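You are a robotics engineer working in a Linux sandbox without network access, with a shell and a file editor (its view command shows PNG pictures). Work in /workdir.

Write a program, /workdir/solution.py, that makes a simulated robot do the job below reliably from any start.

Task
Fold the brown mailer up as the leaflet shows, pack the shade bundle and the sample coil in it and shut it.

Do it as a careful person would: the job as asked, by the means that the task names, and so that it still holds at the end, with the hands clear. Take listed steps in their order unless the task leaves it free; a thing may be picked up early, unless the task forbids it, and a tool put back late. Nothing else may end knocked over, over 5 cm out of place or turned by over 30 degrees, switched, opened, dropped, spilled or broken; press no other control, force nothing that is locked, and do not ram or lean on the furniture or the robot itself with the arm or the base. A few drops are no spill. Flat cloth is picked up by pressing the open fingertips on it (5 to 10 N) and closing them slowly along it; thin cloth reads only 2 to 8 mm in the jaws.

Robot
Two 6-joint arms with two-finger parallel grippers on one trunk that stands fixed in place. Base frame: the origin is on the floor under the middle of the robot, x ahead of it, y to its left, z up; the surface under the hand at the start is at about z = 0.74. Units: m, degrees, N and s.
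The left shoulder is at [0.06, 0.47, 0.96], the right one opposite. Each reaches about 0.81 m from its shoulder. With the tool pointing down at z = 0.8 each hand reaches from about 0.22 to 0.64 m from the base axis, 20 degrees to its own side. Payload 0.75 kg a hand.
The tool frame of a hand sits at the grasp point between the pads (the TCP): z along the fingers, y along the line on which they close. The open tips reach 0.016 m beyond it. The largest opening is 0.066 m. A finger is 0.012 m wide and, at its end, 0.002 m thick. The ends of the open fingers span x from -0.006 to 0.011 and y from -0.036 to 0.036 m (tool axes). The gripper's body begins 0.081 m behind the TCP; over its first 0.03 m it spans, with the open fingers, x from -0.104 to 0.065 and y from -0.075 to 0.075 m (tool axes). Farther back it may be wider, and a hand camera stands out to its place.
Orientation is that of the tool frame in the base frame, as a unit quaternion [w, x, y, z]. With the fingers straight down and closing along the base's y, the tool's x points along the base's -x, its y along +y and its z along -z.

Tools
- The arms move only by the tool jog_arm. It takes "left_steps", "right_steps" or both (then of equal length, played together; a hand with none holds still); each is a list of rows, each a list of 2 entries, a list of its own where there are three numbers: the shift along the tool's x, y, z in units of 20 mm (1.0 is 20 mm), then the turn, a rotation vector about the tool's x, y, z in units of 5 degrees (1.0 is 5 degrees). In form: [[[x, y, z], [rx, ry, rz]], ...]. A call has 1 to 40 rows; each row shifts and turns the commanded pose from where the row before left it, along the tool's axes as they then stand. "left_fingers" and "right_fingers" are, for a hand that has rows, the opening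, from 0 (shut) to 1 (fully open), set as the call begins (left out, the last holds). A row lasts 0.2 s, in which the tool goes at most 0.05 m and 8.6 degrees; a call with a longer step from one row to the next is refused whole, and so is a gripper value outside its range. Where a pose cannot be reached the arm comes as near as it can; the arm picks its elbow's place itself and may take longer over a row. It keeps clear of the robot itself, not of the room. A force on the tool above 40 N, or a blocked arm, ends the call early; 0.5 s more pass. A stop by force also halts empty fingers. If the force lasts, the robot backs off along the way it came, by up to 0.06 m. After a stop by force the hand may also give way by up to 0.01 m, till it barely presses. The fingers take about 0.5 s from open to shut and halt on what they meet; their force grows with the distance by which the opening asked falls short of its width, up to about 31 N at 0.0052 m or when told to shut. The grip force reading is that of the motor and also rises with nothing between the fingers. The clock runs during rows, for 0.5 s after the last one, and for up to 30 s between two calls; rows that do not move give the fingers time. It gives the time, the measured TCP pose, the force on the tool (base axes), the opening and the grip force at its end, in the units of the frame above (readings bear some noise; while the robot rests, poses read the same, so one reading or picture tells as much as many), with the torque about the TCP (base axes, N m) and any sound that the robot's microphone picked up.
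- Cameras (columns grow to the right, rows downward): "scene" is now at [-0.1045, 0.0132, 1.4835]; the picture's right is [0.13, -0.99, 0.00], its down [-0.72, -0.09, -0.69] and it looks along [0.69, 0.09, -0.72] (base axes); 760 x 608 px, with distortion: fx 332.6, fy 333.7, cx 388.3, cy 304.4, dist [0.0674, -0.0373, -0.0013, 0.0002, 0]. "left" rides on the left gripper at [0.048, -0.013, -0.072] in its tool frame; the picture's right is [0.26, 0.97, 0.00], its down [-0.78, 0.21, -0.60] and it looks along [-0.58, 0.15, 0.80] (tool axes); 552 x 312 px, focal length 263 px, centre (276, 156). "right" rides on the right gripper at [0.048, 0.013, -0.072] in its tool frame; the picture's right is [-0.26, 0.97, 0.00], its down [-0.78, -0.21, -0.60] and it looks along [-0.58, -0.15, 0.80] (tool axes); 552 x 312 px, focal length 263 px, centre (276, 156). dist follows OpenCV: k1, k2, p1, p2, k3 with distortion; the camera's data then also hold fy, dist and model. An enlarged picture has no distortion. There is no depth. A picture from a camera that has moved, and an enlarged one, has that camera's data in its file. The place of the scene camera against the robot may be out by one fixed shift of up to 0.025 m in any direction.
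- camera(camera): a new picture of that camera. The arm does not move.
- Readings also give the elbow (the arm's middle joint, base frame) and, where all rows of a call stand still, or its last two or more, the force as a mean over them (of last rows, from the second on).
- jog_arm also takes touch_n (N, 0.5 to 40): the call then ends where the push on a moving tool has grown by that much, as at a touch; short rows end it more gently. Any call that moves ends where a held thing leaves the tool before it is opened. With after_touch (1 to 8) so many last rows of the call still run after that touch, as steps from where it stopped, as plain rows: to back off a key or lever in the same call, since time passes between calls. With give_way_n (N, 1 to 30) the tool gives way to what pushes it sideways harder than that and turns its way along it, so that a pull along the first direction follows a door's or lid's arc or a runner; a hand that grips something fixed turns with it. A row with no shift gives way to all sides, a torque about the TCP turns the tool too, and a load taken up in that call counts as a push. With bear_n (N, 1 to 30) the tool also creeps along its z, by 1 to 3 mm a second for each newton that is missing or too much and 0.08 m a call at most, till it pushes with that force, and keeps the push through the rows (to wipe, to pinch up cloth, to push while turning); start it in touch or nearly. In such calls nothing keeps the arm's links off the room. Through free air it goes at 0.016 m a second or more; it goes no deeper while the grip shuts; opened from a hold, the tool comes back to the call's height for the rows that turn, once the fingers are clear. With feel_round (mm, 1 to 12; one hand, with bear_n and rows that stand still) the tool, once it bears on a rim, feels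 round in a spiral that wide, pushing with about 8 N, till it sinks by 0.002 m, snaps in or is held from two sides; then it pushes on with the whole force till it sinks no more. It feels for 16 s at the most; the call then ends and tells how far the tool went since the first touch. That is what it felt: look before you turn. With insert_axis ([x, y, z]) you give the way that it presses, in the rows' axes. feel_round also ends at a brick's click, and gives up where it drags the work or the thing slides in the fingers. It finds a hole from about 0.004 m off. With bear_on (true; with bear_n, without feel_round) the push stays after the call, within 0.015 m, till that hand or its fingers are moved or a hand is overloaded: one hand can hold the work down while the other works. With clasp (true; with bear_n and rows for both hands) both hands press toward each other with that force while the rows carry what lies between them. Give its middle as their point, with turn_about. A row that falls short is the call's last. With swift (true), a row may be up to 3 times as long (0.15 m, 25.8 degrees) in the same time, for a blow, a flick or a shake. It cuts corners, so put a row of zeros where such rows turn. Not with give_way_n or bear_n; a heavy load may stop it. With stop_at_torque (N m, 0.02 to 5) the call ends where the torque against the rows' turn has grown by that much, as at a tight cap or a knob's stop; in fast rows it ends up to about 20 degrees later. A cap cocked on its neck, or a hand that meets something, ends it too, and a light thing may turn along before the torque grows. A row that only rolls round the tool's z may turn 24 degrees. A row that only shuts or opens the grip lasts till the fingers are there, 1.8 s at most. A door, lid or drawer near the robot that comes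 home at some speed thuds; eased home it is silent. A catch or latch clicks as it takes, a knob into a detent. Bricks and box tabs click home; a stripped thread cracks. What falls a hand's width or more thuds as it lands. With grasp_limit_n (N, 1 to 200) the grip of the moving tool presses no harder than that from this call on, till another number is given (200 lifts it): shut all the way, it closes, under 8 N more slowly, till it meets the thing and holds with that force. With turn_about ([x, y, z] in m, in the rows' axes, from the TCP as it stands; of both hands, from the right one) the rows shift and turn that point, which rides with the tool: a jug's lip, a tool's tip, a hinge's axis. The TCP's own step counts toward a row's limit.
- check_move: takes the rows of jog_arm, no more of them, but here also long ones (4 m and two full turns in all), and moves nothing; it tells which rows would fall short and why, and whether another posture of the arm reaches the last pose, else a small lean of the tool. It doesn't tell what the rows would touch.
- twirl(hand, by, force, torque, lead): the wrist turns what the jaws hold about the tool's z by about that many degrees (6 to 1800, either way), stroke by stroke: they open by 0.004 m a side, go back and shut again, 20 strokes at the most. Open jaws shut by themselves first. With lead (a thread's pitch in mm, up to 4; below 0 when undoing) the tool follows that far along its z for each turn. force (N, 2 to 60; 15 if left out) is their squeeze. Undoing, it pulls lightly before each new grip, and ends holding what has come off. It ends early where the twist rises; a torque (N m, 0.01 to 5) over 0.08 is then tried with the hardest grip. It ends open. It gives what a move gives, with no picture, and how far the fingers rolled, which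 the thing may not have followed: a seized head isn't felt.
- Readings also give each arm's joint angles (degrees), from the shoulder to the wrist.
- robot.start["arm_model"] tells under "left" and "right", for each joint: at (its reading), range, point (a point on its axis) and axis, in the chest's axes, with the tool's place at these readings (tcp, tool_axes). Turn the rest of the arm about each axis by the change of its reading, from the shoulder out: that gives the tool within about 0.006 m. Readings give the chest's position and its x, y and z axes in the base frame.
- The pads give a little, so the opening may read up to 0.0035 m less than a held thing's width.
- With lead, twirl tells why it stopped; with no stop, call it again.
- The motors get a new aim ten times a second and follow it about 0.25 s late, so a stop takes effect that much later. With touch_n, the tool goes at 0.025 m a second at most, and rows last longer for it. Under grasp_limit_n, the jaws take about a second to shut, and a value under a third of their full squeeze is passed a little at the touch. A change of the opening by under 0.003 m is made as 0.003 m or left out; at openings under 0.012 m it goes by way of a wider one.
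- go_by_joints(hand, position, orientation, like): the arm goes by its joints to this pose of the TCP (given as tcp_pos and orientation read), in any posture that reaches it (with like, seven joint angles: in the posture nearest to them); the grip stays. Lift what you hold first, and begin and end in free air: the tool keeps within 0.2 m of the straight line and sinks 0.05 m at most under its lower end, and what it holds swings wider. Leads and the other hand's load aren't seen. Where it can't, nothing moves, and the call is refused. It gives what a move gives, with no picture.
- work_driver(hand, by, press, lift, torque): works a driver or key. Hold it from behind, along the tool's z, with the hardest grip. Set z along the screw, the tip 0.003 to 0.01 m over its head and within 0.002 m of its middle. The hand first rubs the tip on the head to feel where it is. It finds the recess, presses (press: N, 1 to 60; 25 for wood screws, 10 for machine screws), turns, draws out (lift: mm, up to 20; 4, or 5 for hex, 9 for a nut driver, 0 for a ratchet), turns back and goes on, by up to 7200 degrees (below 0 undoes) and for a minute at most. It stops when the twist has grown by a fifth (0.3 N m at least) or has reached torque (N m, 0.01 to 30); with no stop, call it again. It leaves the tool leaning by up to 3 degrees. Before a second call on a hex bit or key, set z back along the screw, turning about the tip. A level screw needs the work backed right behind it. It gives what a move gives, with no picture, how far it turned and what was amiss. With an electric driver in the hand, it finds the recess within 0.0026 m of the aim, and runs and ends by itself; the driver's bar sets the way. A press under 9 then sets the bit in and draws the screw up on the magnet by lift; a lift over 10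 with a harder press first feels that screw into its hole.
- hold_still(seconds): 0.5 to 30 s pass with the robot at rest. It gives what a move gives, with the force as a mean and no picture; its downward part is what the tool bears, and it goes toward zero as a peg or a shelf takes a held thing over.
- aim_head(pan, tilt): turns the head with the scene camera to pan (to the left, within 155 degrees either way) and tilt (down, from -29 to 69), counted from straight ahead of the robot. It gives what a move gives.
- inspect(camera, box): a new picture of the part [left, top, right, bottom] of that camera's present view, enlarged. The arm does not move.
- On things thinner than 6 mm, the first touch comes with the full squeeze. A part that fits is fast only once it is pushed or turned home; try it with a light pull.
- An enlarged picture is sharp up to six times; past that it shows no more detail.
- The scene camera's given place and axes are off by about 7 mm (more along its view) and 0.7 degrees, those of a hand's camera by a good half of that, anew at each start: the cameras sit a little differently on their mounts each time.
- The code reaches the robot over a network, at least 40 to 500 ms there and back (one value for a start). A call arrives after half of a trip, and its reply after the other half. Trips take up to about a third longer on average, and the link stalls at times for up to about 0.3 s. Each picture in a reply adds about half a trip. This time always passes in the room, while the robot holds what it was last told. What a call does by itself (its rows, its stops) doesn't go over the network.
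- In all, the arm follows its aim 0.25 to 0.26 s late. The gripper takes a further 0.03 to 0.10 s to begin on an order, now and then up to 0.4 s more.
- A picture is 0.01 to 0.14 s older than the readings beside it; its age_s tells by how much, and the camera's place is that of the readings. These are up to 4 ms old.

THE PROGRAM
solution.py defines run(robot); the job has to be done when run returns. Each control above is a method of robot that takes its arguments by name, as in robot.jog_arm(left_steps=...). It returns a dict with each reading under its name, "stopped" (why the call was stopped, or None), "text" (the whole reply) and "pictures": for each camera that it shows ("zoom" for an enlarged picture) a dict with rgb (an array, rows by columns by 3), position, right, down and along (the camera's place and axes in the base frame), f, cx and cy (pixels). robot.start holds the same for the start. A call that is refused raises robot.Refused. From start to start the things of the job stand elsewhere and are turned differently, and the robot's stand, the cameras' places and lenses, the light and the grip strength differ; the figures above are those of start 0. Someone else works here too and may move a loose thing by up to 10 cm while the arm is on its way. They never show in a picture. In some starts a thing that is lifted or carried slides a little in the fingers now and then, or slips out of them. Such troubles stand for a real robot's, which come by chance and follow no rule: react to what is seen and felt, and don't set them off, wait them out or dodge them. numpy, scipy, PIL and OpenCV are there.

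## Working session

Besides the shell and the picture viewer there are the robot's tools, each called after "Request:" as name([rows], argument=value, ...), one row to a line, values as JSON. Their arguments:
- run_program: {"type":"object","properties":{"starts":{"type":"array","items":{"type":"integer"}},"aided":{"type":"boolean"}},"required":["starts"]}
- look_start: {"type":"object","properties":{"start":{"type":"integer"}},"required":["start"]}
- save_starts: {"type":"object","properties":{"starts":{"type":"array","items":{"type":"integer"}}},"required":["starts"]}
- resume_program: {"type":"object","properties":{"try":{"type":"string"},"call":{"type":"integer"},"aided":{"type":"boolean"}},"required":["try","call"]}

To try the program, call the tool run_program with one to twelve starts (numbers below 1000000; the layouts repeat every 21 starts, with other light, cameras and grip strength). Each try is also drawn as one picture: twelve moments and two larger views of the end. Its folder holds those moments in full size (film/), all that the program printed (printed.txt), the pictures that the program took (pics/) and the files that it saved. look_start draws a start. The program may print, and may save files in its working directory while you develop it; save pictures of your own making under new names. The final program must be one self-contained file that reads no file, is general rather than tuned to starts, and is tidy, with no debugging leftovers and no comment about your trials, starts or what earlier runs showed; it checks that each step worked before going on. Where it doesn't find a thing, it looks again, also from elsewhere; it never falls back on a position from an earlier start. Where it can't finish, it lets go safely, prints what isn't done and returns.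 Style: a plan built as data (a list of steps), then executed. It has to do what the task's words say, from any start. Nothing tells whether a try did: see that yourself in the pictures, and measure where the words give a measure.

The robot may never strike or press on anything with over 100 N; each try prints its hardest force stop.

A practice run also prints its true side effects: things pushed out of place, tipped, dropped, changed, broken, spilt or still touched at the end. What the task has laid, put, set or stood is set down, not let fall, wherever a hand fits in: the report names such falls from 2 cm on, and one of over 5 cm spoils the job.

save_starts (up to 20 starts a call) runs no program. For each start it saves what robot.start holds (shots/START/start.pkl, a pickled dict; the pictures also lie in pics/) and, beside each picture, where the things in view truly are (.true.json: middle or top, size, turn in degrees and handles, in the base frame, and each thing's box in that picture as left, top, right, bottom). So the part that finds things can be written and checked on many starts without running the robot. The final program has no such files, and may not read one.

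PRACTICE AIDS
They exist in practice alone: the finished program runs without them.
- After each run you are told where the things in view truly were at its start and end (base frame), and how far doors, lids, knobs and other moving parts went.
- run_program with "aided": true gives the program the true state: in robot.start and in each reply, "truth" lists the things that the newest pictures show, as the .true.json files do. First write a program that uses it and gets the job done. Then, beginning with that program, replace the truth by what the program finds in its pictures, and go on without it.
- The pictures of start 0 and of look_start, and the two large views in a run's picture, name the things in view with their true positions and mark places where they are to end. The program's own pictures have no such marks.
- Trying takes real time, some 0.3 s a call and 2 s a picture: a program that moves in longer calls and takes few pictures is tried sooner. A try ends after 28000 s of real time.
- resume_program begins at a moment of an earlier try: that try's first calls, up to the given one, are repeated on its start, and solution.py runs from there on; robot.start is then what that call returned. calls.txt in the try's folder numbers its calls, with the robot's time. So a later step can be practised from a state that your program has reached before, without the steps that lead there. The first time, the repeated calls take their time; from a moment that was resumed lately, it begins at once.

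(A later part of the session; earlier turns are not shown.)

```bash
cd /workdir; cat src/a_base.py src/b_arm.py src/c_model.py
```

```text
"""Folds the brown mailer as its leaflet shows, packs the shade bundle and the sample coil, and shuts it."""
import re

import cv2
import numpy as np
from scipy.optimize import least_squares
from scipy.spatial.transform import Rotation

TABLE = .74
UP = np.array([0, 0, 1.])
SIDES = ('left', 'right')


class Trouble(Exception):
    """A step did not go as planned."""


def unit(v):
    return np.asarray(v, float) / np.linalg.norm(v)


def turn(v):
    return Rotation.from_rotvec(v).as_matrix()


def rotvec(R):
    return Rotation.from_matrix(R).as_rotvec()


def sin(degrees):
    return np.sin(np.radians(degrees))


def cos(degrees):
    return np.cos(np.radians(degrees))


def wrap(degrees, period=360):
    return (degrees + period / 2) % period - period / 2


def tool(lean, tilt, face):
    """Tool axes for a hand that leans by tilt degrees toward the level direction lean, its camera side toward face."""
    z = -UP * cos(tilt) - unit([*lean[:2], 0]) * sin(tilt)
    y = unit(np.cross(z, face))
    return np.column_stack([np.cross(y, z), y, z])


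# ---------------------------------------------------------------- arms

TIP = np.array([.003, 0, .0165])
JOINTS = [0, 1, 3, 4, 5, 6]
SAG = np.radians([0, 1.138, 1.081, 4.2, 2.7, 0])
FRICTION = np.radians([.247, .673, .40, .14, .1, .32])
STIFFNESS = np.array([80, 350, 270, 80, 80, 14.])


class Chain:
    """Kinematics of one arm, from the robot's arm model."""

    def __init__(self, start, side):
        model = start['arm_model'][side]
        chest, origin = np.array(start['chest axes']).T, np.array(start['chest position'])
        self.zero, self.limits = np.radians(model['at'])[JOINTS], np.radians(model['range'])[JOINTS]
        self.points = np.array(model['point'])[JOINTS] @ chest.T + origin
        self.axes = np.array([unit(chest @ model['axis'][j]) for j in JOINTS])
        self.tcp = chest @ model['tcp'] + origin
        self.tool = turn(rotvec(chest @ np.array(model['tool_axes']).T))

    def forward(self, q):
        """TCP, tool axes, and the joints' points and axes."""
        R, t, points, axes = np.eye(3), np.zeros(3), [], []
        for point, axis, step in zip(self.points, self.axes, turn(self.axes * (q - self.zero)[:, None])):
            points.append(R @ point + t)
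            axes.append(R @ axis)
            R, t = R @ step, t + R @ (point - step @ point)
        return R @ self.tcp + t, R @ self.tool, np.array(points), np.array(axes)

    def inverse(self, p, R, q):
        """Joint angles near q for a TCP pose, or None."""
        for _ in range(60):
            p1, R1, points, axes = self.forward(q)
            error = np.r_[p - p1, .2 * rotvec(R @ R1.T)]
            if np.linalg.norm(error) < 1e-4:
                return q
            J = np.r_[np.cross(axes, p1 - points).T, .2 * axes.T]
            step = np.linalg.solve(J.T @ J + 2e-5 * np.eye(6), J.T @ error)
            q = np.clip(q + step * min(1, .4 / np.abs(step).max()), *self.limits.T)
        return None

    def posture(self, p, R):
        """Joint angles for a TCP pose with the elbow up and the wrist bent down, or None."""
        for forearm, roll in ((0, 0), (0, 130), (0, -130), (100, 0), (100, -130), (-100, 130), (-100, 0)):
            q = self.inverse(p, R, np.radians([40, 25, 80, forearm, 60, roll]))
            if q is not None and q[4] > 0:
                return q
        return None

    def weight(self, q):
        p, R, points, axes = self.forward(q)
        torque = np.zeros(6)
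        for centre, mass, n in ((points[2], .8, 2), (points[4], .6, 3), (p - R[:, 2] * .1, 1.2, 6)):
            torque[:n] -= mass * np.cross(axes[:n], centre - points[:n])[:, 2]
        return torque


class Arm:
    """Turns wanted fingertip poses and forces into rows, allowing for joint offsets, sag, friction and give."""

    def __init__(self, start, side):
        self.side, self.chain = side, Chain(start, side)
        self.sign = 1 if side == 'left' else -1
        self.bias, self.point, self.opening = np.zeros(6), TIP, 1.
        self.read(start)
        self.rest(self.chain.forward(self.q - SAG * self.chain.weight(self.q))[:2])

    def read(self, reply):
        w, x, y, z = reply[self.side + '_orientation']
        self.reading = np.array(reply[self.side + '_tcp_pos']), Rotation.from_quat([x, y, z, w]).as_matrix()
        self.q = np.radians(reply[self.side + '_joint angles'])[JOINTS]
        self.force, self.gap = np.array(reply[self.side + '_ft_force']), reply[self.side + '_finger_gap']

    def rest(self, command):
        """Takes up planning from where the arm is, with the given pose as its standing command."""
        self.command, self.planned = command, self.q + self.bias
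        self.push, self.give, self.drift = np.zeros(3), np.zeros(6), np.zeros(6)

    def corrected(self, reading, q, bias):
        """True TCP pose for a read one, given the joints' offsets."""
        p0, R0 = self.chain.forward(q)[:2]
        p1, R1 = self.chain.forward(q + bias)[:2]
        return reading[0] + p1 - p0, R1 @ R0.T @ reading[1]

    @property
    def tip(self):
        p, R = self.corrected(self.reading, self.q, self.bias)
        return p + R @ self.point

    @property
    def aim(self):
        p, R = self.chain.forward(self.planned)[:2]
        return p + R @ self.point, R

    def finger(self, R, toward, gap):
        """Makes the fingertip that lies toward a direction the working point."""
        self.point = TIP + [0, np.sign(R[:, 1] @ toward) * gap / 2, 0]

    def row(self, q, push):
        """The pose to command for the arm to stand at q and exert push."""
        p, R, points, axes = self.chain.forward(q)
        give = np.cross(axes, p + R @ self.point - points) @ push / STIFFNESS
        self.drift = np.clip(self.drift + (q + give - self.planned - self.give) / np.radians(.1), -1, 1)
        self.planned, self.push, self.give = q, push, give
        weight = self.chain.weight(q)
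        friction = FRICTION * [1, max(.4, abs(weight[1] - give[1] * STIFFNESS[1] / 12)), 1, 1, 1, 1]
        return self.chain.forward(q - self.bias - SAG * weight + friction * self.drift + give)[:2]

    def steps(self, poses):
        """Rows of jog_arm that lead the command through poses."""
        rows = []
        for p, R in poses:
            (p0, R0), self.command = self.command, (p, R)
            rows.append([(R0.T @ (p - p0) / .02).tolist(), (np.degrees(rotvec(R0.T @ R)) / 5).tolist()])
        return rows

    def length(self, p, R, push, step):
        """Rows that a straight move takes."""
        p0, R0 = self.aim
        return max(np.linalg.norm(p - p0) / step, np.linalg.norm(rotvec(R0.T @ R)) / np.radians(5),
                   np.linalg.norm(push - self.push) / 4)

    def line(self, p, R, push, count):
        (p0, R0), push0, rows = self.aim, self.push, []
        for k in np.arange(1, count + 1) / count:
            Rk = R0 @ turn(rotvec(R0.T @ R) * k)
            q = self.chain.inverse(p0 + (p - p0) * k - Rk @ self.point, Rk, self.planned)
            if q is None or np.abs(q - self.planned).max() > .4:
                raise Trouble(f'the {self.side} arm cannot follow its path')
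            rows.append(self.row(q, push0 + (push - push0) * k))
        return rows

    def swing(self, p, R):
        """Rows that bring the hand to a pose by its joints, never lower than the ends of the move."""
        goal, start = self.chain.posture(p - R @ self.point, R), self.planned
        if goal is None:
            raise Trouble(f'the {self.side} arm cannot reach its place')
        floor, poses = min(p[2], self.aim[0][2]), []
        for k in np.linspace(0, 1, 81)[1:]:
            q = start + (goal - start) * k
            pk, Rk = self.chain.forward(q)[:2]
            lifted = self.chain.inverse(pk + UP * max(0, floor - (pk + Rk @ self.point)[2]), Rk, q)
            poses.append(q if lifted is None else lifted)
        rows = []
        for q, after in zip(poses, poses[1:] + [None]):
            (p0, R0), (p1, R1) = self.chain.forward(self.planned)[:2], self.chain.forward(q if after is None else after)[:2]
            if after is None or np.linalg.norm(p1 - p0) > .03 or np.linalg.norm(rotvec(R0.T @ R1)) > np.radians(7):
                rows.append(self.row(q, np.zeros(3)))
        return rows


class Rig:
    """Both arms. A waypoint is (fingertip place, tool axes) or (fingertip place, tool axes, force to exert)."""

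    def __init__(self, robot):
        self.robot, self.heard, self.carrying = robot, '', False
        self.arms = {side: Arm(robot.start, side) for side in SIDES}

    def call(self, name, **arguments):
        try:
            reply = getattr(self.robot, name)(**arguments)
        except self.robot.Refused as refusal:
            raise Trouble(f'{name} was refused: {refusal}')
        if 'left_tcp_pos' in reply:
            for arm in self.arms.values():
                arm.read(reply)
        self.heard += reply['text']
        return reply

    def play(self, poses, grip, pause=0):
        """Commands the poses row by row. A brushed flap that leaves the fingers ends a call, but not the move."""
        count, done, moving = max(len(own) for own in poses.values()) + pause, 0, list(poses)
        poses = {arm: (poses.get(arm) or [arm.command]) for arm in self.arms.values()}
        while done < count:
            arguments = {}
            for arm in moving:
                arguments[arm.side + '_steps'] = arm.steps((poses[arm] + poses[arm][-1:] * count)[done:min(done + 40, count)])
                if arm in grip:
                    arm.opening = arguments[arm.side + '_fingers'] = float(grip[arm])
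            stopped = self.call('jog_arm', **arguments)['stopped']
            if not stopped:
                done += 40
            elif 'left the tool' in stopped and not self.carrying:
                row = re.search(r'row (\d+)', stopped)
                done, moving = min(done + int(row.group(1)) - 1, count - 1) if row else count - 1, list(poses)
                for arm in poses:
                    arm.command = arm.reading
            else:
                for arm in poses:
                    arm.rest(arm.reading)
                raise Trouble(f'a move was stopped: {stopped}')

    def plan(self, make, grip, pause=0):
        """Plays the rows that make() gives; if they cannot be made, the arms' plans stay as they were."""
        before = [(arm, dict(vars(arm))) for arm in self.arms.values()]
        try:
            rows = make()
        except Trouble:
            for arm, state in before:
                vars(arm).update(state)
            raise
        self.play(rows, grip or {}, pause)

    def move(self, ways, step=.02, grip=None, pause=0):
        """Leads one arm or both, in time with each other, along straight lines through their waypoints."""
        def make():
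            rows = {arm: [] for arm in ways}
            for points in zip(*ways.values()):
                points = [(np.asarray(w[0], float), w[1], np.asarray(w[2] if len(w) > 2 else (0, 0, 0), float)) for w in points]
                count = int(max(arm.length(*w, step) for arm, w in zip(ways, points))) + 1
                for arm, w in zip(ways, points):
                    rows[arm] += arm.line(*w, count)
            return rows
        self.plan(make, grip, pause)

    def swing(self, poses, grip=None):
        self.plan(lambda: {arm: arm.swing(np.asarray(p, float), R) for arm, (p, R) in poses.items()}, grip)

    def anchor(self, arm):
        """Sends the planned command as an absolute pose, so that later rows start from a known one."""
        p, R = arm.command
        x, y, z, w = Rotation.from_matrix(R).as_quat().tolist()
        self.call('go_by_joints', hand=arm.side, position=p.tolist(), orientation=[w, x, y, z],
                  like=np.degrees(np.insert(arm.q, 2, 0)).tolist())

    def grip(self, openings):
        self.play({arm: [] for arm in openings}, openings, 4)


# ---------------------------------------------------------------- the mailer

CARD = .0028


def mirrored(half):
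    return half + [(-x, y) for x, y in half[::-1]]


def panel_table():
    """Panels of the flat blank in mm: name -> (parent, point on the crease, outward direction, outline)."""
    ear = [(90, 54), (133, 54.3), (137, 58.5), (137, 91.5), (112.5, 106.3), (90, 107.5)]
    wing = [(82.2, 112.5), (88, 113.5), (97, 116.5), (106, 122), (116, 131), (124, 141.5), (131.7, 154), (131.7, 185.5), (82.2, 203)]
    panels = {
        'base': (None, None, None, mirrored([(93.3, -51.5), (93.3, 51.5)])),
        'front': ('base', (0, -51.5), (0, -1), mirrored([(4, -99), (9, -103), (10.5, -108.7), (90, -108.7), (90, -51.5)])),
        'back': ('base', (0, 51.5), (0, 1), mirrored([(90, 51.5), (90, 110.3)])),
        'lid': ('back', (0, 110.3), (0, 1), mirrored([(82.2, 110.3), (82.2, 210)])),
        'tuck': ('lid', (0, 210), (0, 1), mirrored([(77.5, 210), (77.5, 243), (75, 253), (70, 259), (63, 262.5), (57, 263.5)]))}
    for s, side in ((-1, 'left'), (1, 'right')):
        for name, parent, x, outline in (
                ('front ear', 'front', 90, [(x, -y) for x, y in ear]),
                ('back ear', 'back', 90, ear),
                ('wing', 'lid', 82.2, wing),
                ('outer', 'base', 93.3, [(93.3, -52.3), (152.3, -52.3), (152.3, 52.3), (93.3, 52.3)]),
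                ('top', side + ' outer', 152.3, [(152.3, -48.5), (159.1, -48.5), (159.1, 48.5), (152.3, 48.5)]),
                ('inner', side + ' top', 159.1, [(159.1, -48.5), (215.6, -45.7), (215.6, 45.7), (159.1, 48.5)])):
            panels[side + ' ' + name] = (parent, (s * x, 0), (s, 0), [(s * x, y) for x, y in outline])
    return panels


PANELS = panel_table()


class Mailer:
    """Place (x, y, yaw in degrees) and crease angles of the mailer."""

    def __init__(self, x, y, yaw, angles=()):
        self.state = {'x': x, 'y': y, 'yaw': yaw, **{name: 0. for name in PANELS if name != 'base'}, **dict(angles)}

    def changed(self, changes):
        return Mailer(0, 0, 0, {**self.state, **changes})

    def __getitem__(self, name):
        return self.state[name]

    @property
    def axes(self):
        return turn(UP * np.radians(self.state['yaw']))

    def at(self, x, y, z=0):
        """Base-frame point for mailer coordinates in mm, z counted from the table."""
        return np.array([self.state['x'], self.state['y'], TABLE]) + self.axes @ np.array([x, y, z]) / 1e3

    def way(self, x, y, z=0):
        """Base-frame vector for one in the mailer's axes."""
        return self.axes @ np.array([x, y, z], float)

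    def frames(self):
        """Rotation and shift that carry each panel's flat coordinates (m, from the card's middle) to the base frame."""
        out = {'base': (self.axes, self.at(0, 0) + UP * CARD / 2)}
        for name, (parent, point, way, _) in PANELS.items():
            if parent:
                R, t = out[parent]
                fold = turn(np.array([way[1], -way[0], 0]) * np.radians(self.state[name]))
                point = np.array([*point, 0]) / 1e3
                out[name] = (R @ fold, t + R @ (point - fold @ point))
        return out


class Crease:
    """A crease on the table: a point of it, and the level direction in which its panel lies when flat."""

    def __init__(self, point, out):
        self.point, self.out = point, out

    def turned(self, angle):
        return turn(np.cross(self.out, UP) * np.radians(angle))

    def way(self, angle, along, across):
        """Vector with parts along the panel and across it, inward, when the panel stands at angle."""
        return self.turned(angle) @ (self.out * along + UP * across)

    def at(self, angle, along, across=0):
        return self.point + self.way(angle, along, across) / 1e3
```

```bash
cd /workdir; cat src/e_job.py src/f_steps.py; cat dev/mk.py dev/x.py
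```

```text
# ---------------------------------------------------------------- the job

WORK_X, BOX_X = .36, .37


class Job:
    """The robot together with what it knows of the mailer."""

    def __init__(self, robot):
        self.rig = Rig(robot)
        self.left, self.right = (self.rig.arms[side] for side in SIDES)
        self.mailer, self.mounts = None, None

    def toward(self, way):
        """The arm on the side to which a direction points, then the other one."""
        return (self.left, self.right) if way[1] > 0 else (self.right, self.left)

    def other(self, arm):
        return self.left if arm is self.right else self.right

    def park(self, *arms):
        self.rig.swing({arm: ((.33, .33 * arm.sign, .97), tool((0, arm.sign), 10, (0, -arm.sign, 0)))
                        for arm in arms or (self.left, self.right)})

    def shoot(self, arm):
        return HandShot(arm, self.rig.call('camera', camera=arm.side)['pictures'][arm.side])


# ---------------------------------------------------------------- steps

# Fingertip place, lean, tilt and camera side of the left hand for its pictures of the blank; the right hand mirrors them.
VIEWPOINTS = [((.36, .05, .88), (0, 1), 0, (-1, 0, 0)), ((.36, .02, .81), (0, 1), 10, (0, -1, 0)),
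              ((.37, .04, .81), (0, 1), 10, (1, 0, 0)), ((.33, .04, .81), (0, 1), 10, (0, 1, 0)),
              ((.37, .04, .80), (0, 1), 42, (0, -1, 0)), ((.33, .12, .81), (1, 1), 30, (-1, 0, 0))]


def calibrate(job):
    shots = []
    for arm in (job.left, job.right):
        mirror = np.array([1, arm.sign, 1])
        for place, lean, tilt, face in VIEWPOINTS:
            job.rig.swing({arm: (place * mirror, tool(lean * mirror[:2], tilt, face * mirror))}, {arm: 1})
            job.rig.grip({arm: 1})
            shots.append(job.shoot(arm))
        job.park(arm)
    job.shots = shots
    job.mailer, job.mounts, misses = fit_hands(shots, job.mailer, job.doubt)
    print('cal', len(misses), np.percentile(misses, [50, 90]), [np.degrees(job.mounts[s][0]) for s in SIDES])
    for arm in (job.left, job.right):
        arm.planned = arm.planned + job.mounts[arm.side][0] - arm.bias
        arm.bias = job.mounts[arm.side][0]


def between(a, b, share, pivot=(0, 45)):
    """The mailer a share of the way from place a to place b, turning about a point of its own."""
    yaw = a['yaw'] + share * wrap(b['yaw'] - a['yaw'])
    place = a.at(*pivot) + share * (b.at(*pivot) - a.at(*pivot)) - turn(UP * np.radians(yaw)) @ [*pivot, 0] / 1e3
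    return a.changed({'x': place[0], 'y': place[1], 'yaw': yaw})


def slide_blank(job, goal):
    """Presses both shut hands on the flat blank and slides it as far toward the goal as they reach."""
    spots = np.array([(x, y, 0) for x in range(-195, 196, 15) for y in range(-85, 240, 15)
                      if abs(y) < 30 or abs(x) < 62 or abs(x) < 76 and y < 190], float)
    path = [between(job.mailer, goal, share) for share in np.linspace(0, 1, 13)]
    places = np.array([m.at(0, 0) + spots @ m.axes.T / 1e3 for m in path])
    fine = [(places[..., 0] > .27) & (np.linalg.norm(places[..., :2] - [.06, .47 * s], axis=2) < .57)
            & (places[..., 1] * s > -.05) for s in (1, -1)]
    apart = places[:, :, None] - places[:, None]
    pairs = fine[0][:, :, None] & fine[1][:, None] & (apart[..., 1] > .12) & (np.linalg.norm(apart, axis=3) > .16)
    reach = np.cumprod(pairs, 0).sum(0)
    if reach.max() < 2:
        raise Trouble('the blank is out of reach')
    offcentre = np.linalg.norm(spots - [0, 45, 0], axis=1) ** 2
    stance = np.minimum(np.linalg.norm(apart[0], axis=2), .24) - (offcentre[:, None] + offcentre) / 1e6
    best = np.unravel_index(np.argmax(reach + 20 * stance * (reach > 1)), reach.shape)
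    ways, above = {}, {}
    for arm, spot in zip((job.left, job.right), best):
        R, track = tool((0, arm.sign), 15, (0, -arm.sign, 0)), places[:reach[best], spot] + UP * .004
        drag = [(p, R, 2.5 * unit(p - before + 1e-6) - 5 * UP) for before, p in zip(track, track[1:])]
        arm.point, above[arm] = TIP, (track[0] + UP * .06, R)
        ways[arm] = [(track[0] + UP * .01, R), (track[0], R, -5 * UP), *drag, (track[-1] + UP * .005, R), (track[-1] + UP * .08, R)]
    job.rig.swing(above, {job.left: 0, job.right: 0})
    job.rig.move(ways, step=.012)
    job.mailer = path[reach[best] - 1]


def lay_crosswise(job):
    side = 1 if abs(wrap(job.mailer['yaw'])) <= 91 else -1
    goal = Mailer(WORK_X, -.045 * side, 90 - 90 * side)
    for _ in range(4):
        slide_blank(job, goal)
        job.park()
        job.look()
        if abs(wrap(goal['yaw'] - job.mailer['yaw'])) < 6 and np.linalg.norm(goal.at(0, 45) - job.mailer.at(0, 45)) < .012:
            return


def press(job, arm, spot, R, force):
    """Sets shut fingertips on a spot of the mailer and leaves them pressing there."""
    arm.point = TIP
    job.rig.swing({arm: (spot + UP * .1, R)}, {arm: 0})
    job.rig.move({arm: [(spot + UP * .01, R), (spot, R), (spot, R, force)]}, step=.015)


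def withdraw(job, *arms):
    """Takes the force off and draws the hands back along their fingers, then upward."""
    ways = {}
    for arm in arms:
        p, R = arm.aim
        ways[arm] = [(p, R), (p - R[:, 2] * .03, R), (p - R[:, 2] * .05 + UP * max(.02, TABLE + .09 - p[2]), R)]
    job.rig.move(ways)


def pry(job, arm, crease, length, face, top=40):
    """Presses a finger pad against a flat panel's edge and lifts it by friction until its crease takes a set."""
    R, out = tool(crease.out, 5, face), crease.out
    arm.finger(R, out, .055)
    job.rig.swing({arm: (crease.at(0, length + 12, 40), R)}, {arm: .055 / .066})
    job.rig.move({arm: [(crease.at(0, length + 10, 10), R), (crease.at(0, length + 8), R), (crease.at(0, length + 8), R, -6 * UP),
                        (crease.at(0, length), R, -5 * UP - 6 * out), (crease.at(0, length), R, -7 * UP - 12 * out)]}, .008, pause=2)
    lift = [(crease.at(t, length), crease.turned(np.clip(t - 4, 0, top - 10)) @ R, crease.way(t, -11, 4)) for t in range(5, top + 1, 5)]
    job.rig.move({arm: lift}, .004)
    held = np.linalg.norm(arm.tip - crease.point) > (length - 5) / 1e3
    job.rig.move({arm: [(arm.aim[0], arm.aim[1]), (crease.at(top, length + 25), R)]})
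    return held


def raise_front(job):
    m = job.mailer
    holder, worker = job.toward(m.way(0, 1))
    near = -25 * holder.sign
    press(job, holder, m.at(near, 20, 3), tool(m.way(0, 1), 42, m.way(0, -1)), m.way(0, -5, -22))
    crease = Crease(m.at(near, -51.5), m.way(0, -1))
    print(pry(job, worker, crease, 57.2, m.way(near, 0)))
    R = tool(crease.out, 35, m.way(near, 0))
    worker.point = TIP
    job.rig.move({worker: [(crease.at(0, 75, 25), R), (crease.at(0, 70, 3), R)]}, grip={worker: 0})
    job.rig.move({worker: [(crease.at(3, 52), R), (crease.at(30, 48), R, crease.way(30, 0, 2)), (crease.at(60, 48), R, crease.way(60, 0, 4)),
                           (crease.at(90, 45), R, crease.way(90, 0, 6)), (crease.at(115, 47), R, crease.way(115, 0, 8)), (crease.at(137, 48, -2), R, crease.way(137, 0, 10))]}, .01, pause=2)
    job.rig.move({worker: [(crease.at(115, 47), R), (crease.at(60, 70), R), (crease.at(60, 110), R)]})
    withdraw(job, holder)


def raise_back(job):
    m = job.mailer
    worker, holder = job.toward(m.way(0, 1))
    crease, face = Crease(m.at(0, 51.5, 1.4), m.way(0, 1)), m.way(-worker.sign, 0)
    press(job, holder, m.at(0, -15, 3), tool(-crease.out, 22, crease.out), m.way(0, 5, -22))
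    print(pry(job, worker, Crease(m.at(0, 210), crease.out), 53.5, face))

    def pinch(angle, slope, radius):
        return crease.at(angle, radius) + crease.way(slope, .0415, 0), tool(crease.out, 90 - slope, face)
    R = tool(crease.out, 42, face)
    worker.finger(R, crease.out, .024)
    job.rig.move({worker: [(m.at(0, 278, 25), R), (m.at(0, 272, 2), R)]}, grip={worker: .024 / .066})
    job.rig.move({worker: [(m.at(0, 252, 3), R), (m.at(0, 248, 20), R), pinch(8, 48, 158.5)]}, .01)
    worker.point = TIP
    job.rig.move({worker: [pinch(8, 48, 158.5)]}, .005, grip={worker: 0}, pause=3)
    job.rig.move({worker: [pinch(a, np.interp(a, (45, 105), (50, 82)), np.interp(a, (0, 30), (158.5, 152))) for a in range(15, 106, 10)]
                  + [pinch(a, np.interp(a, (50, 105), (58, 82)), 153) for a in (85, 68, 50)]}, .015)
    job.rig.move({worker: [pinch(50, 58, 153), (m.at(0, 205, 190), worker.aim[1])]}, grip={worker: .5})


def raise_back2(job):
    m = job.mailer
    worker, holder = job.toward(m.way(0, 1))
    crease = Crease(m.at(0, 51.5, 1.4), m.way(0, 1))
    R = tool(crease.out, 44, -crease.out)
    job.rig.swing({worker: (m.at(0, 250, 170), R)}, {worker: 0})
    job.rig.move({worker: [(m.at(0, 240, 12), R), (m.at(0, 135, 12), R)]})
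    job.rig.move({worker: [(crease.at(t, r, -5), R, crease.way(t, 0, force))
                           for t, r, force in ((65, 40, 4), (90, 42, 7), (115, 44, 10), (140, 46, 15))]}, .01, pause=2)
    job.rig.move({worker: [(crease.at(115, 44, -5), R), (crease.at(65, 40, -5), R), (m.at(0, 135, 15), R), (m.at(0, 245, 15), R), (m.at(0, 255, 150), R)]})
    withdraw(job, holder)


def pinch_front(job, arm, x, lean):
    """Takes the front wall between the fingers from above, x mm from its middle, and holds it upright."""
    m = job.mailer
    side = m.way(-arm.sign, 0)
    R, arm.point = tool(side, lean, -side), TIP
    spot = m.at(x, -51.5 - 36 * cos(m['front']), 2 + 36 * sin(m['front']))
    job.rig.swing({arm: (spot - R[:, 2] * .035 + UP * .06, R)}, {arm: .7})
    job.rig.move({arm: [(spot - R[:, 2] * .035, R), (spot, R)]}, .015)
    job.rig.grip({arm: 0})
    job.rig.move({arm: [(m.at(x, -51.5, 38), R)]})


def let_go(job, arm):
    job.rig.move({arm: [arm.aim]}, grip={arm: .5}, pause=2)
    withdraw(job, arm)


def carry_box(job, arm, goal):
    m, (p, R) = job.mailer, arm.aim
    path = [between(m, goal, share, (0, 0)) for share in np.linspace(0, 1, 7)]
    way = [(k.at(*(p - m.at(0, 0)) @ m.axes * 1e3) + UP * .004, k.axes @ m.axes.T @ R) for k in path]
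    job.rig.move({arm: way + [(way[-1][0] - UP * .004, way[-1][1])]}, .015)
    job.mailer = path[-1]


def face_robot(job):
    arm = job.toward(job.mailer.way(0, -1))[0]
    pinch_front(job, arm, 28 * arm.sign, 0)
    carry_box(job, arm, Mailer(BOX_X, 0, -90))
    let_go(job, arm)


def hold_box(job, arm):
    pinch_front(job, arm, -42 * arm.sign, 33)
    bear_down(job, arm)


def bear_down(job, arm):
    p, R = arm.aim
    job.rig.move({arm: [(p, R, -14 * UP), (p + job.mailer.way(0, -.002), R, job.mailer.way(0, -2, -14))]})


def fold_ear(job, arm, wall):
    m, s = job.mailer, -arm.sign
    y = -1 if wall == 'front' else 1
    crease, side = Crease(m.at(90 * s, 51.5 * y, 1.4), m.way(0, y)), m.way(s, 0)
    slope = 86 if wall == 'front' else m[wall] + 8
    way = []
    for t, height, radius, force in ((-40, 30, 42, 0), (0, 22, 37, 0), (30, 18, 37, 1), (60, 15, 37, 1), (90, 14, 37, 1.5),
                                     (120, 14, 37, 2), (147, 14, 37, 2.5)):
        lean = side * cos(t / 10) - crease.out * sin(t / 10)
        way.append((crease.at(slope, height, radius * sin(t)) + side * radius * cos(t) / 1e3, tool(lean, 44, -lean),
                    force * (crease.way(slope, 0, cos(t)) - side * sin(t))))
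    arm.point = TIP
    p, R, _ = way[0]
    job.rig.swing({arm: (p + side * .05 + UP * .08, R)}, {arm: 0})
    job.rig.move({arm: [(p + side * .04, R), way[0]]})
    job.rig.move({arm: way[1:]}, .01, pause=1)
    job.rig.move({arm: [way[-2][:2], way[-3][:2], (way[-3][0] + side * .06 + UP * .02, R)]})


def ears(job, arm):
    fold_ear(job, arm, 'front')
    fold_ear(job, arm, 'back')


def side_wall(job, arm):
    m, s, holder = job.mailer, -arm.sign, job.other(arm)
    crease, face = Crease(m.at(93.3 * s, 0, 1.4), m.way(s, 0)), m.way(0, -1)
    R, arm.point, grasp = tool(crease.out, 42, face), TIP, holder.aim
    job.rig.swing({arm: (m.at(235 * s, 0, 70), R)}, {arm: 0})
    job.rig.move({arm: [(m.at(235 * s, 0, 3), R)], holder: [(grasp[0] + UP * .03, grasp[1])]})
    job.rig.move({arm: [(m.at(210 * s, 0, 3), R)]})
    job.rig.move({arm: [(m.at(205 * s, 0, 12), R)], holder: [grasp]})
    bear_down(job, holder)


def side_wall2(job, arm):
    m, s, holder = job.mailer, -arm.sign, job.other(arm)
    crease, face = Crease(m.at(93.3 * s, 0, 1.4), m.way(s, 0)), m.way(0, -1)

    def spot(outer, rolled, along=42):
        return crease.at(outer, 59) + crease.way(outer + rolled / 2, .0068, 0) + crease.way(outer + rolled, along, -3) / 1e3

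    def edge(outer, rolled):
        return spot(outer, rolled, 57) - crease.way(73, .015, 0)
    R = tool(crease.out, 42, face)
    job.rig.move({arm: [(edge(o, r), R, crease.way(o + r, 0, 1.5)) for o, r in ((20, 20), (35, 28), (45, 32))]
                  + [(spot(o, r), R, crease.way(o + r, 0, 2)) for o, r in ((60, 38), (75, 45), (88, 55))]}, .012)


def side_wall3(job, arm):
    m, s, holder = job.mailer, -arm.sign, job.other(arm)
    crease, face = Crease(m.at(93.3 * s, 0, 1.4), m.way(s, 0)), m.way(0, -1)

    def spot(outer, rolled, along=42):
        return crease.at(outer, 59) + crease.way(outer + rolled / 2, .0068, 0) + crease.way(outer + rolled, along, -3) / 1e3
    for gap, rolled, lean in ((25, 65, 38), (52, 80, 30), (52, 100, 18), (44, 122, 6), (34, 140, 0), (22, 158, 0)):
        R = tool(crease.out, lean, face)
        p = spot(90, rolled) + R[:, 1] * np.sign(R[:, 1] @ crease.out) * gap / 2e3
        job.rig.move({arm: [(p, R, crease.way(90 + rolled, 0, 2))]}, .012, grip={arm: gap / 66})
    job.rig.move({arm: [(m.at(89.5 * s, 0, 16), R)]}, .012, grip={arm: 0}, pause=3)
    print('click' in job.rig.heard)


def side_wall4(job, arm):
    let_go(job, arm)


"""mk.py [RUN:CALL] step step ... -> solution.py (dev build)"""
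import sys,glob,base64,os
a=sys.argv[1:]; state=''
if ':' in a[0] and a[0][0].isdigit():
    r,n=a.pop(0).split(':'); d=glob.glob('/workdir/runs/%03d_*'%int(r.split('_')[0]) if '_' not in r else '/workdir/runs/'+r)[0]; state=base64.b64encode(open('%s/state_%s.pkl'%(d,n),'rb').read()).decode(); print('resume',d[9:],n)
s=''.join(open(f).read() for f in sorted(glob.glob('/workdir/src/[a-f]_*.py')))+open('/workdir/dev/dbg2.py').read()
if os.path.exists('/workdir/dev/x.py'): s+=open('/workdir/dev/x.py').read()
open('/workdir/solution.py','w').write(s+'\nSTEPS=%r\nSTATE=%r\n'%(a,state))
def tipzoom(job,arm,w=70):
    c=job.rig.call('camera',camera=arm.side)['pictures'][arm.side]; p,R=arm.reading; u,v=project(c,(p+R@arm.point)[None])[0]
    job.rig.call('inspect',camera=arm.side,box=[int(u-w/2),int(v-w*.4),int(u+w/2),int(v+w*.4)])
def look(job): job.look()
def park(job): job.park()
```

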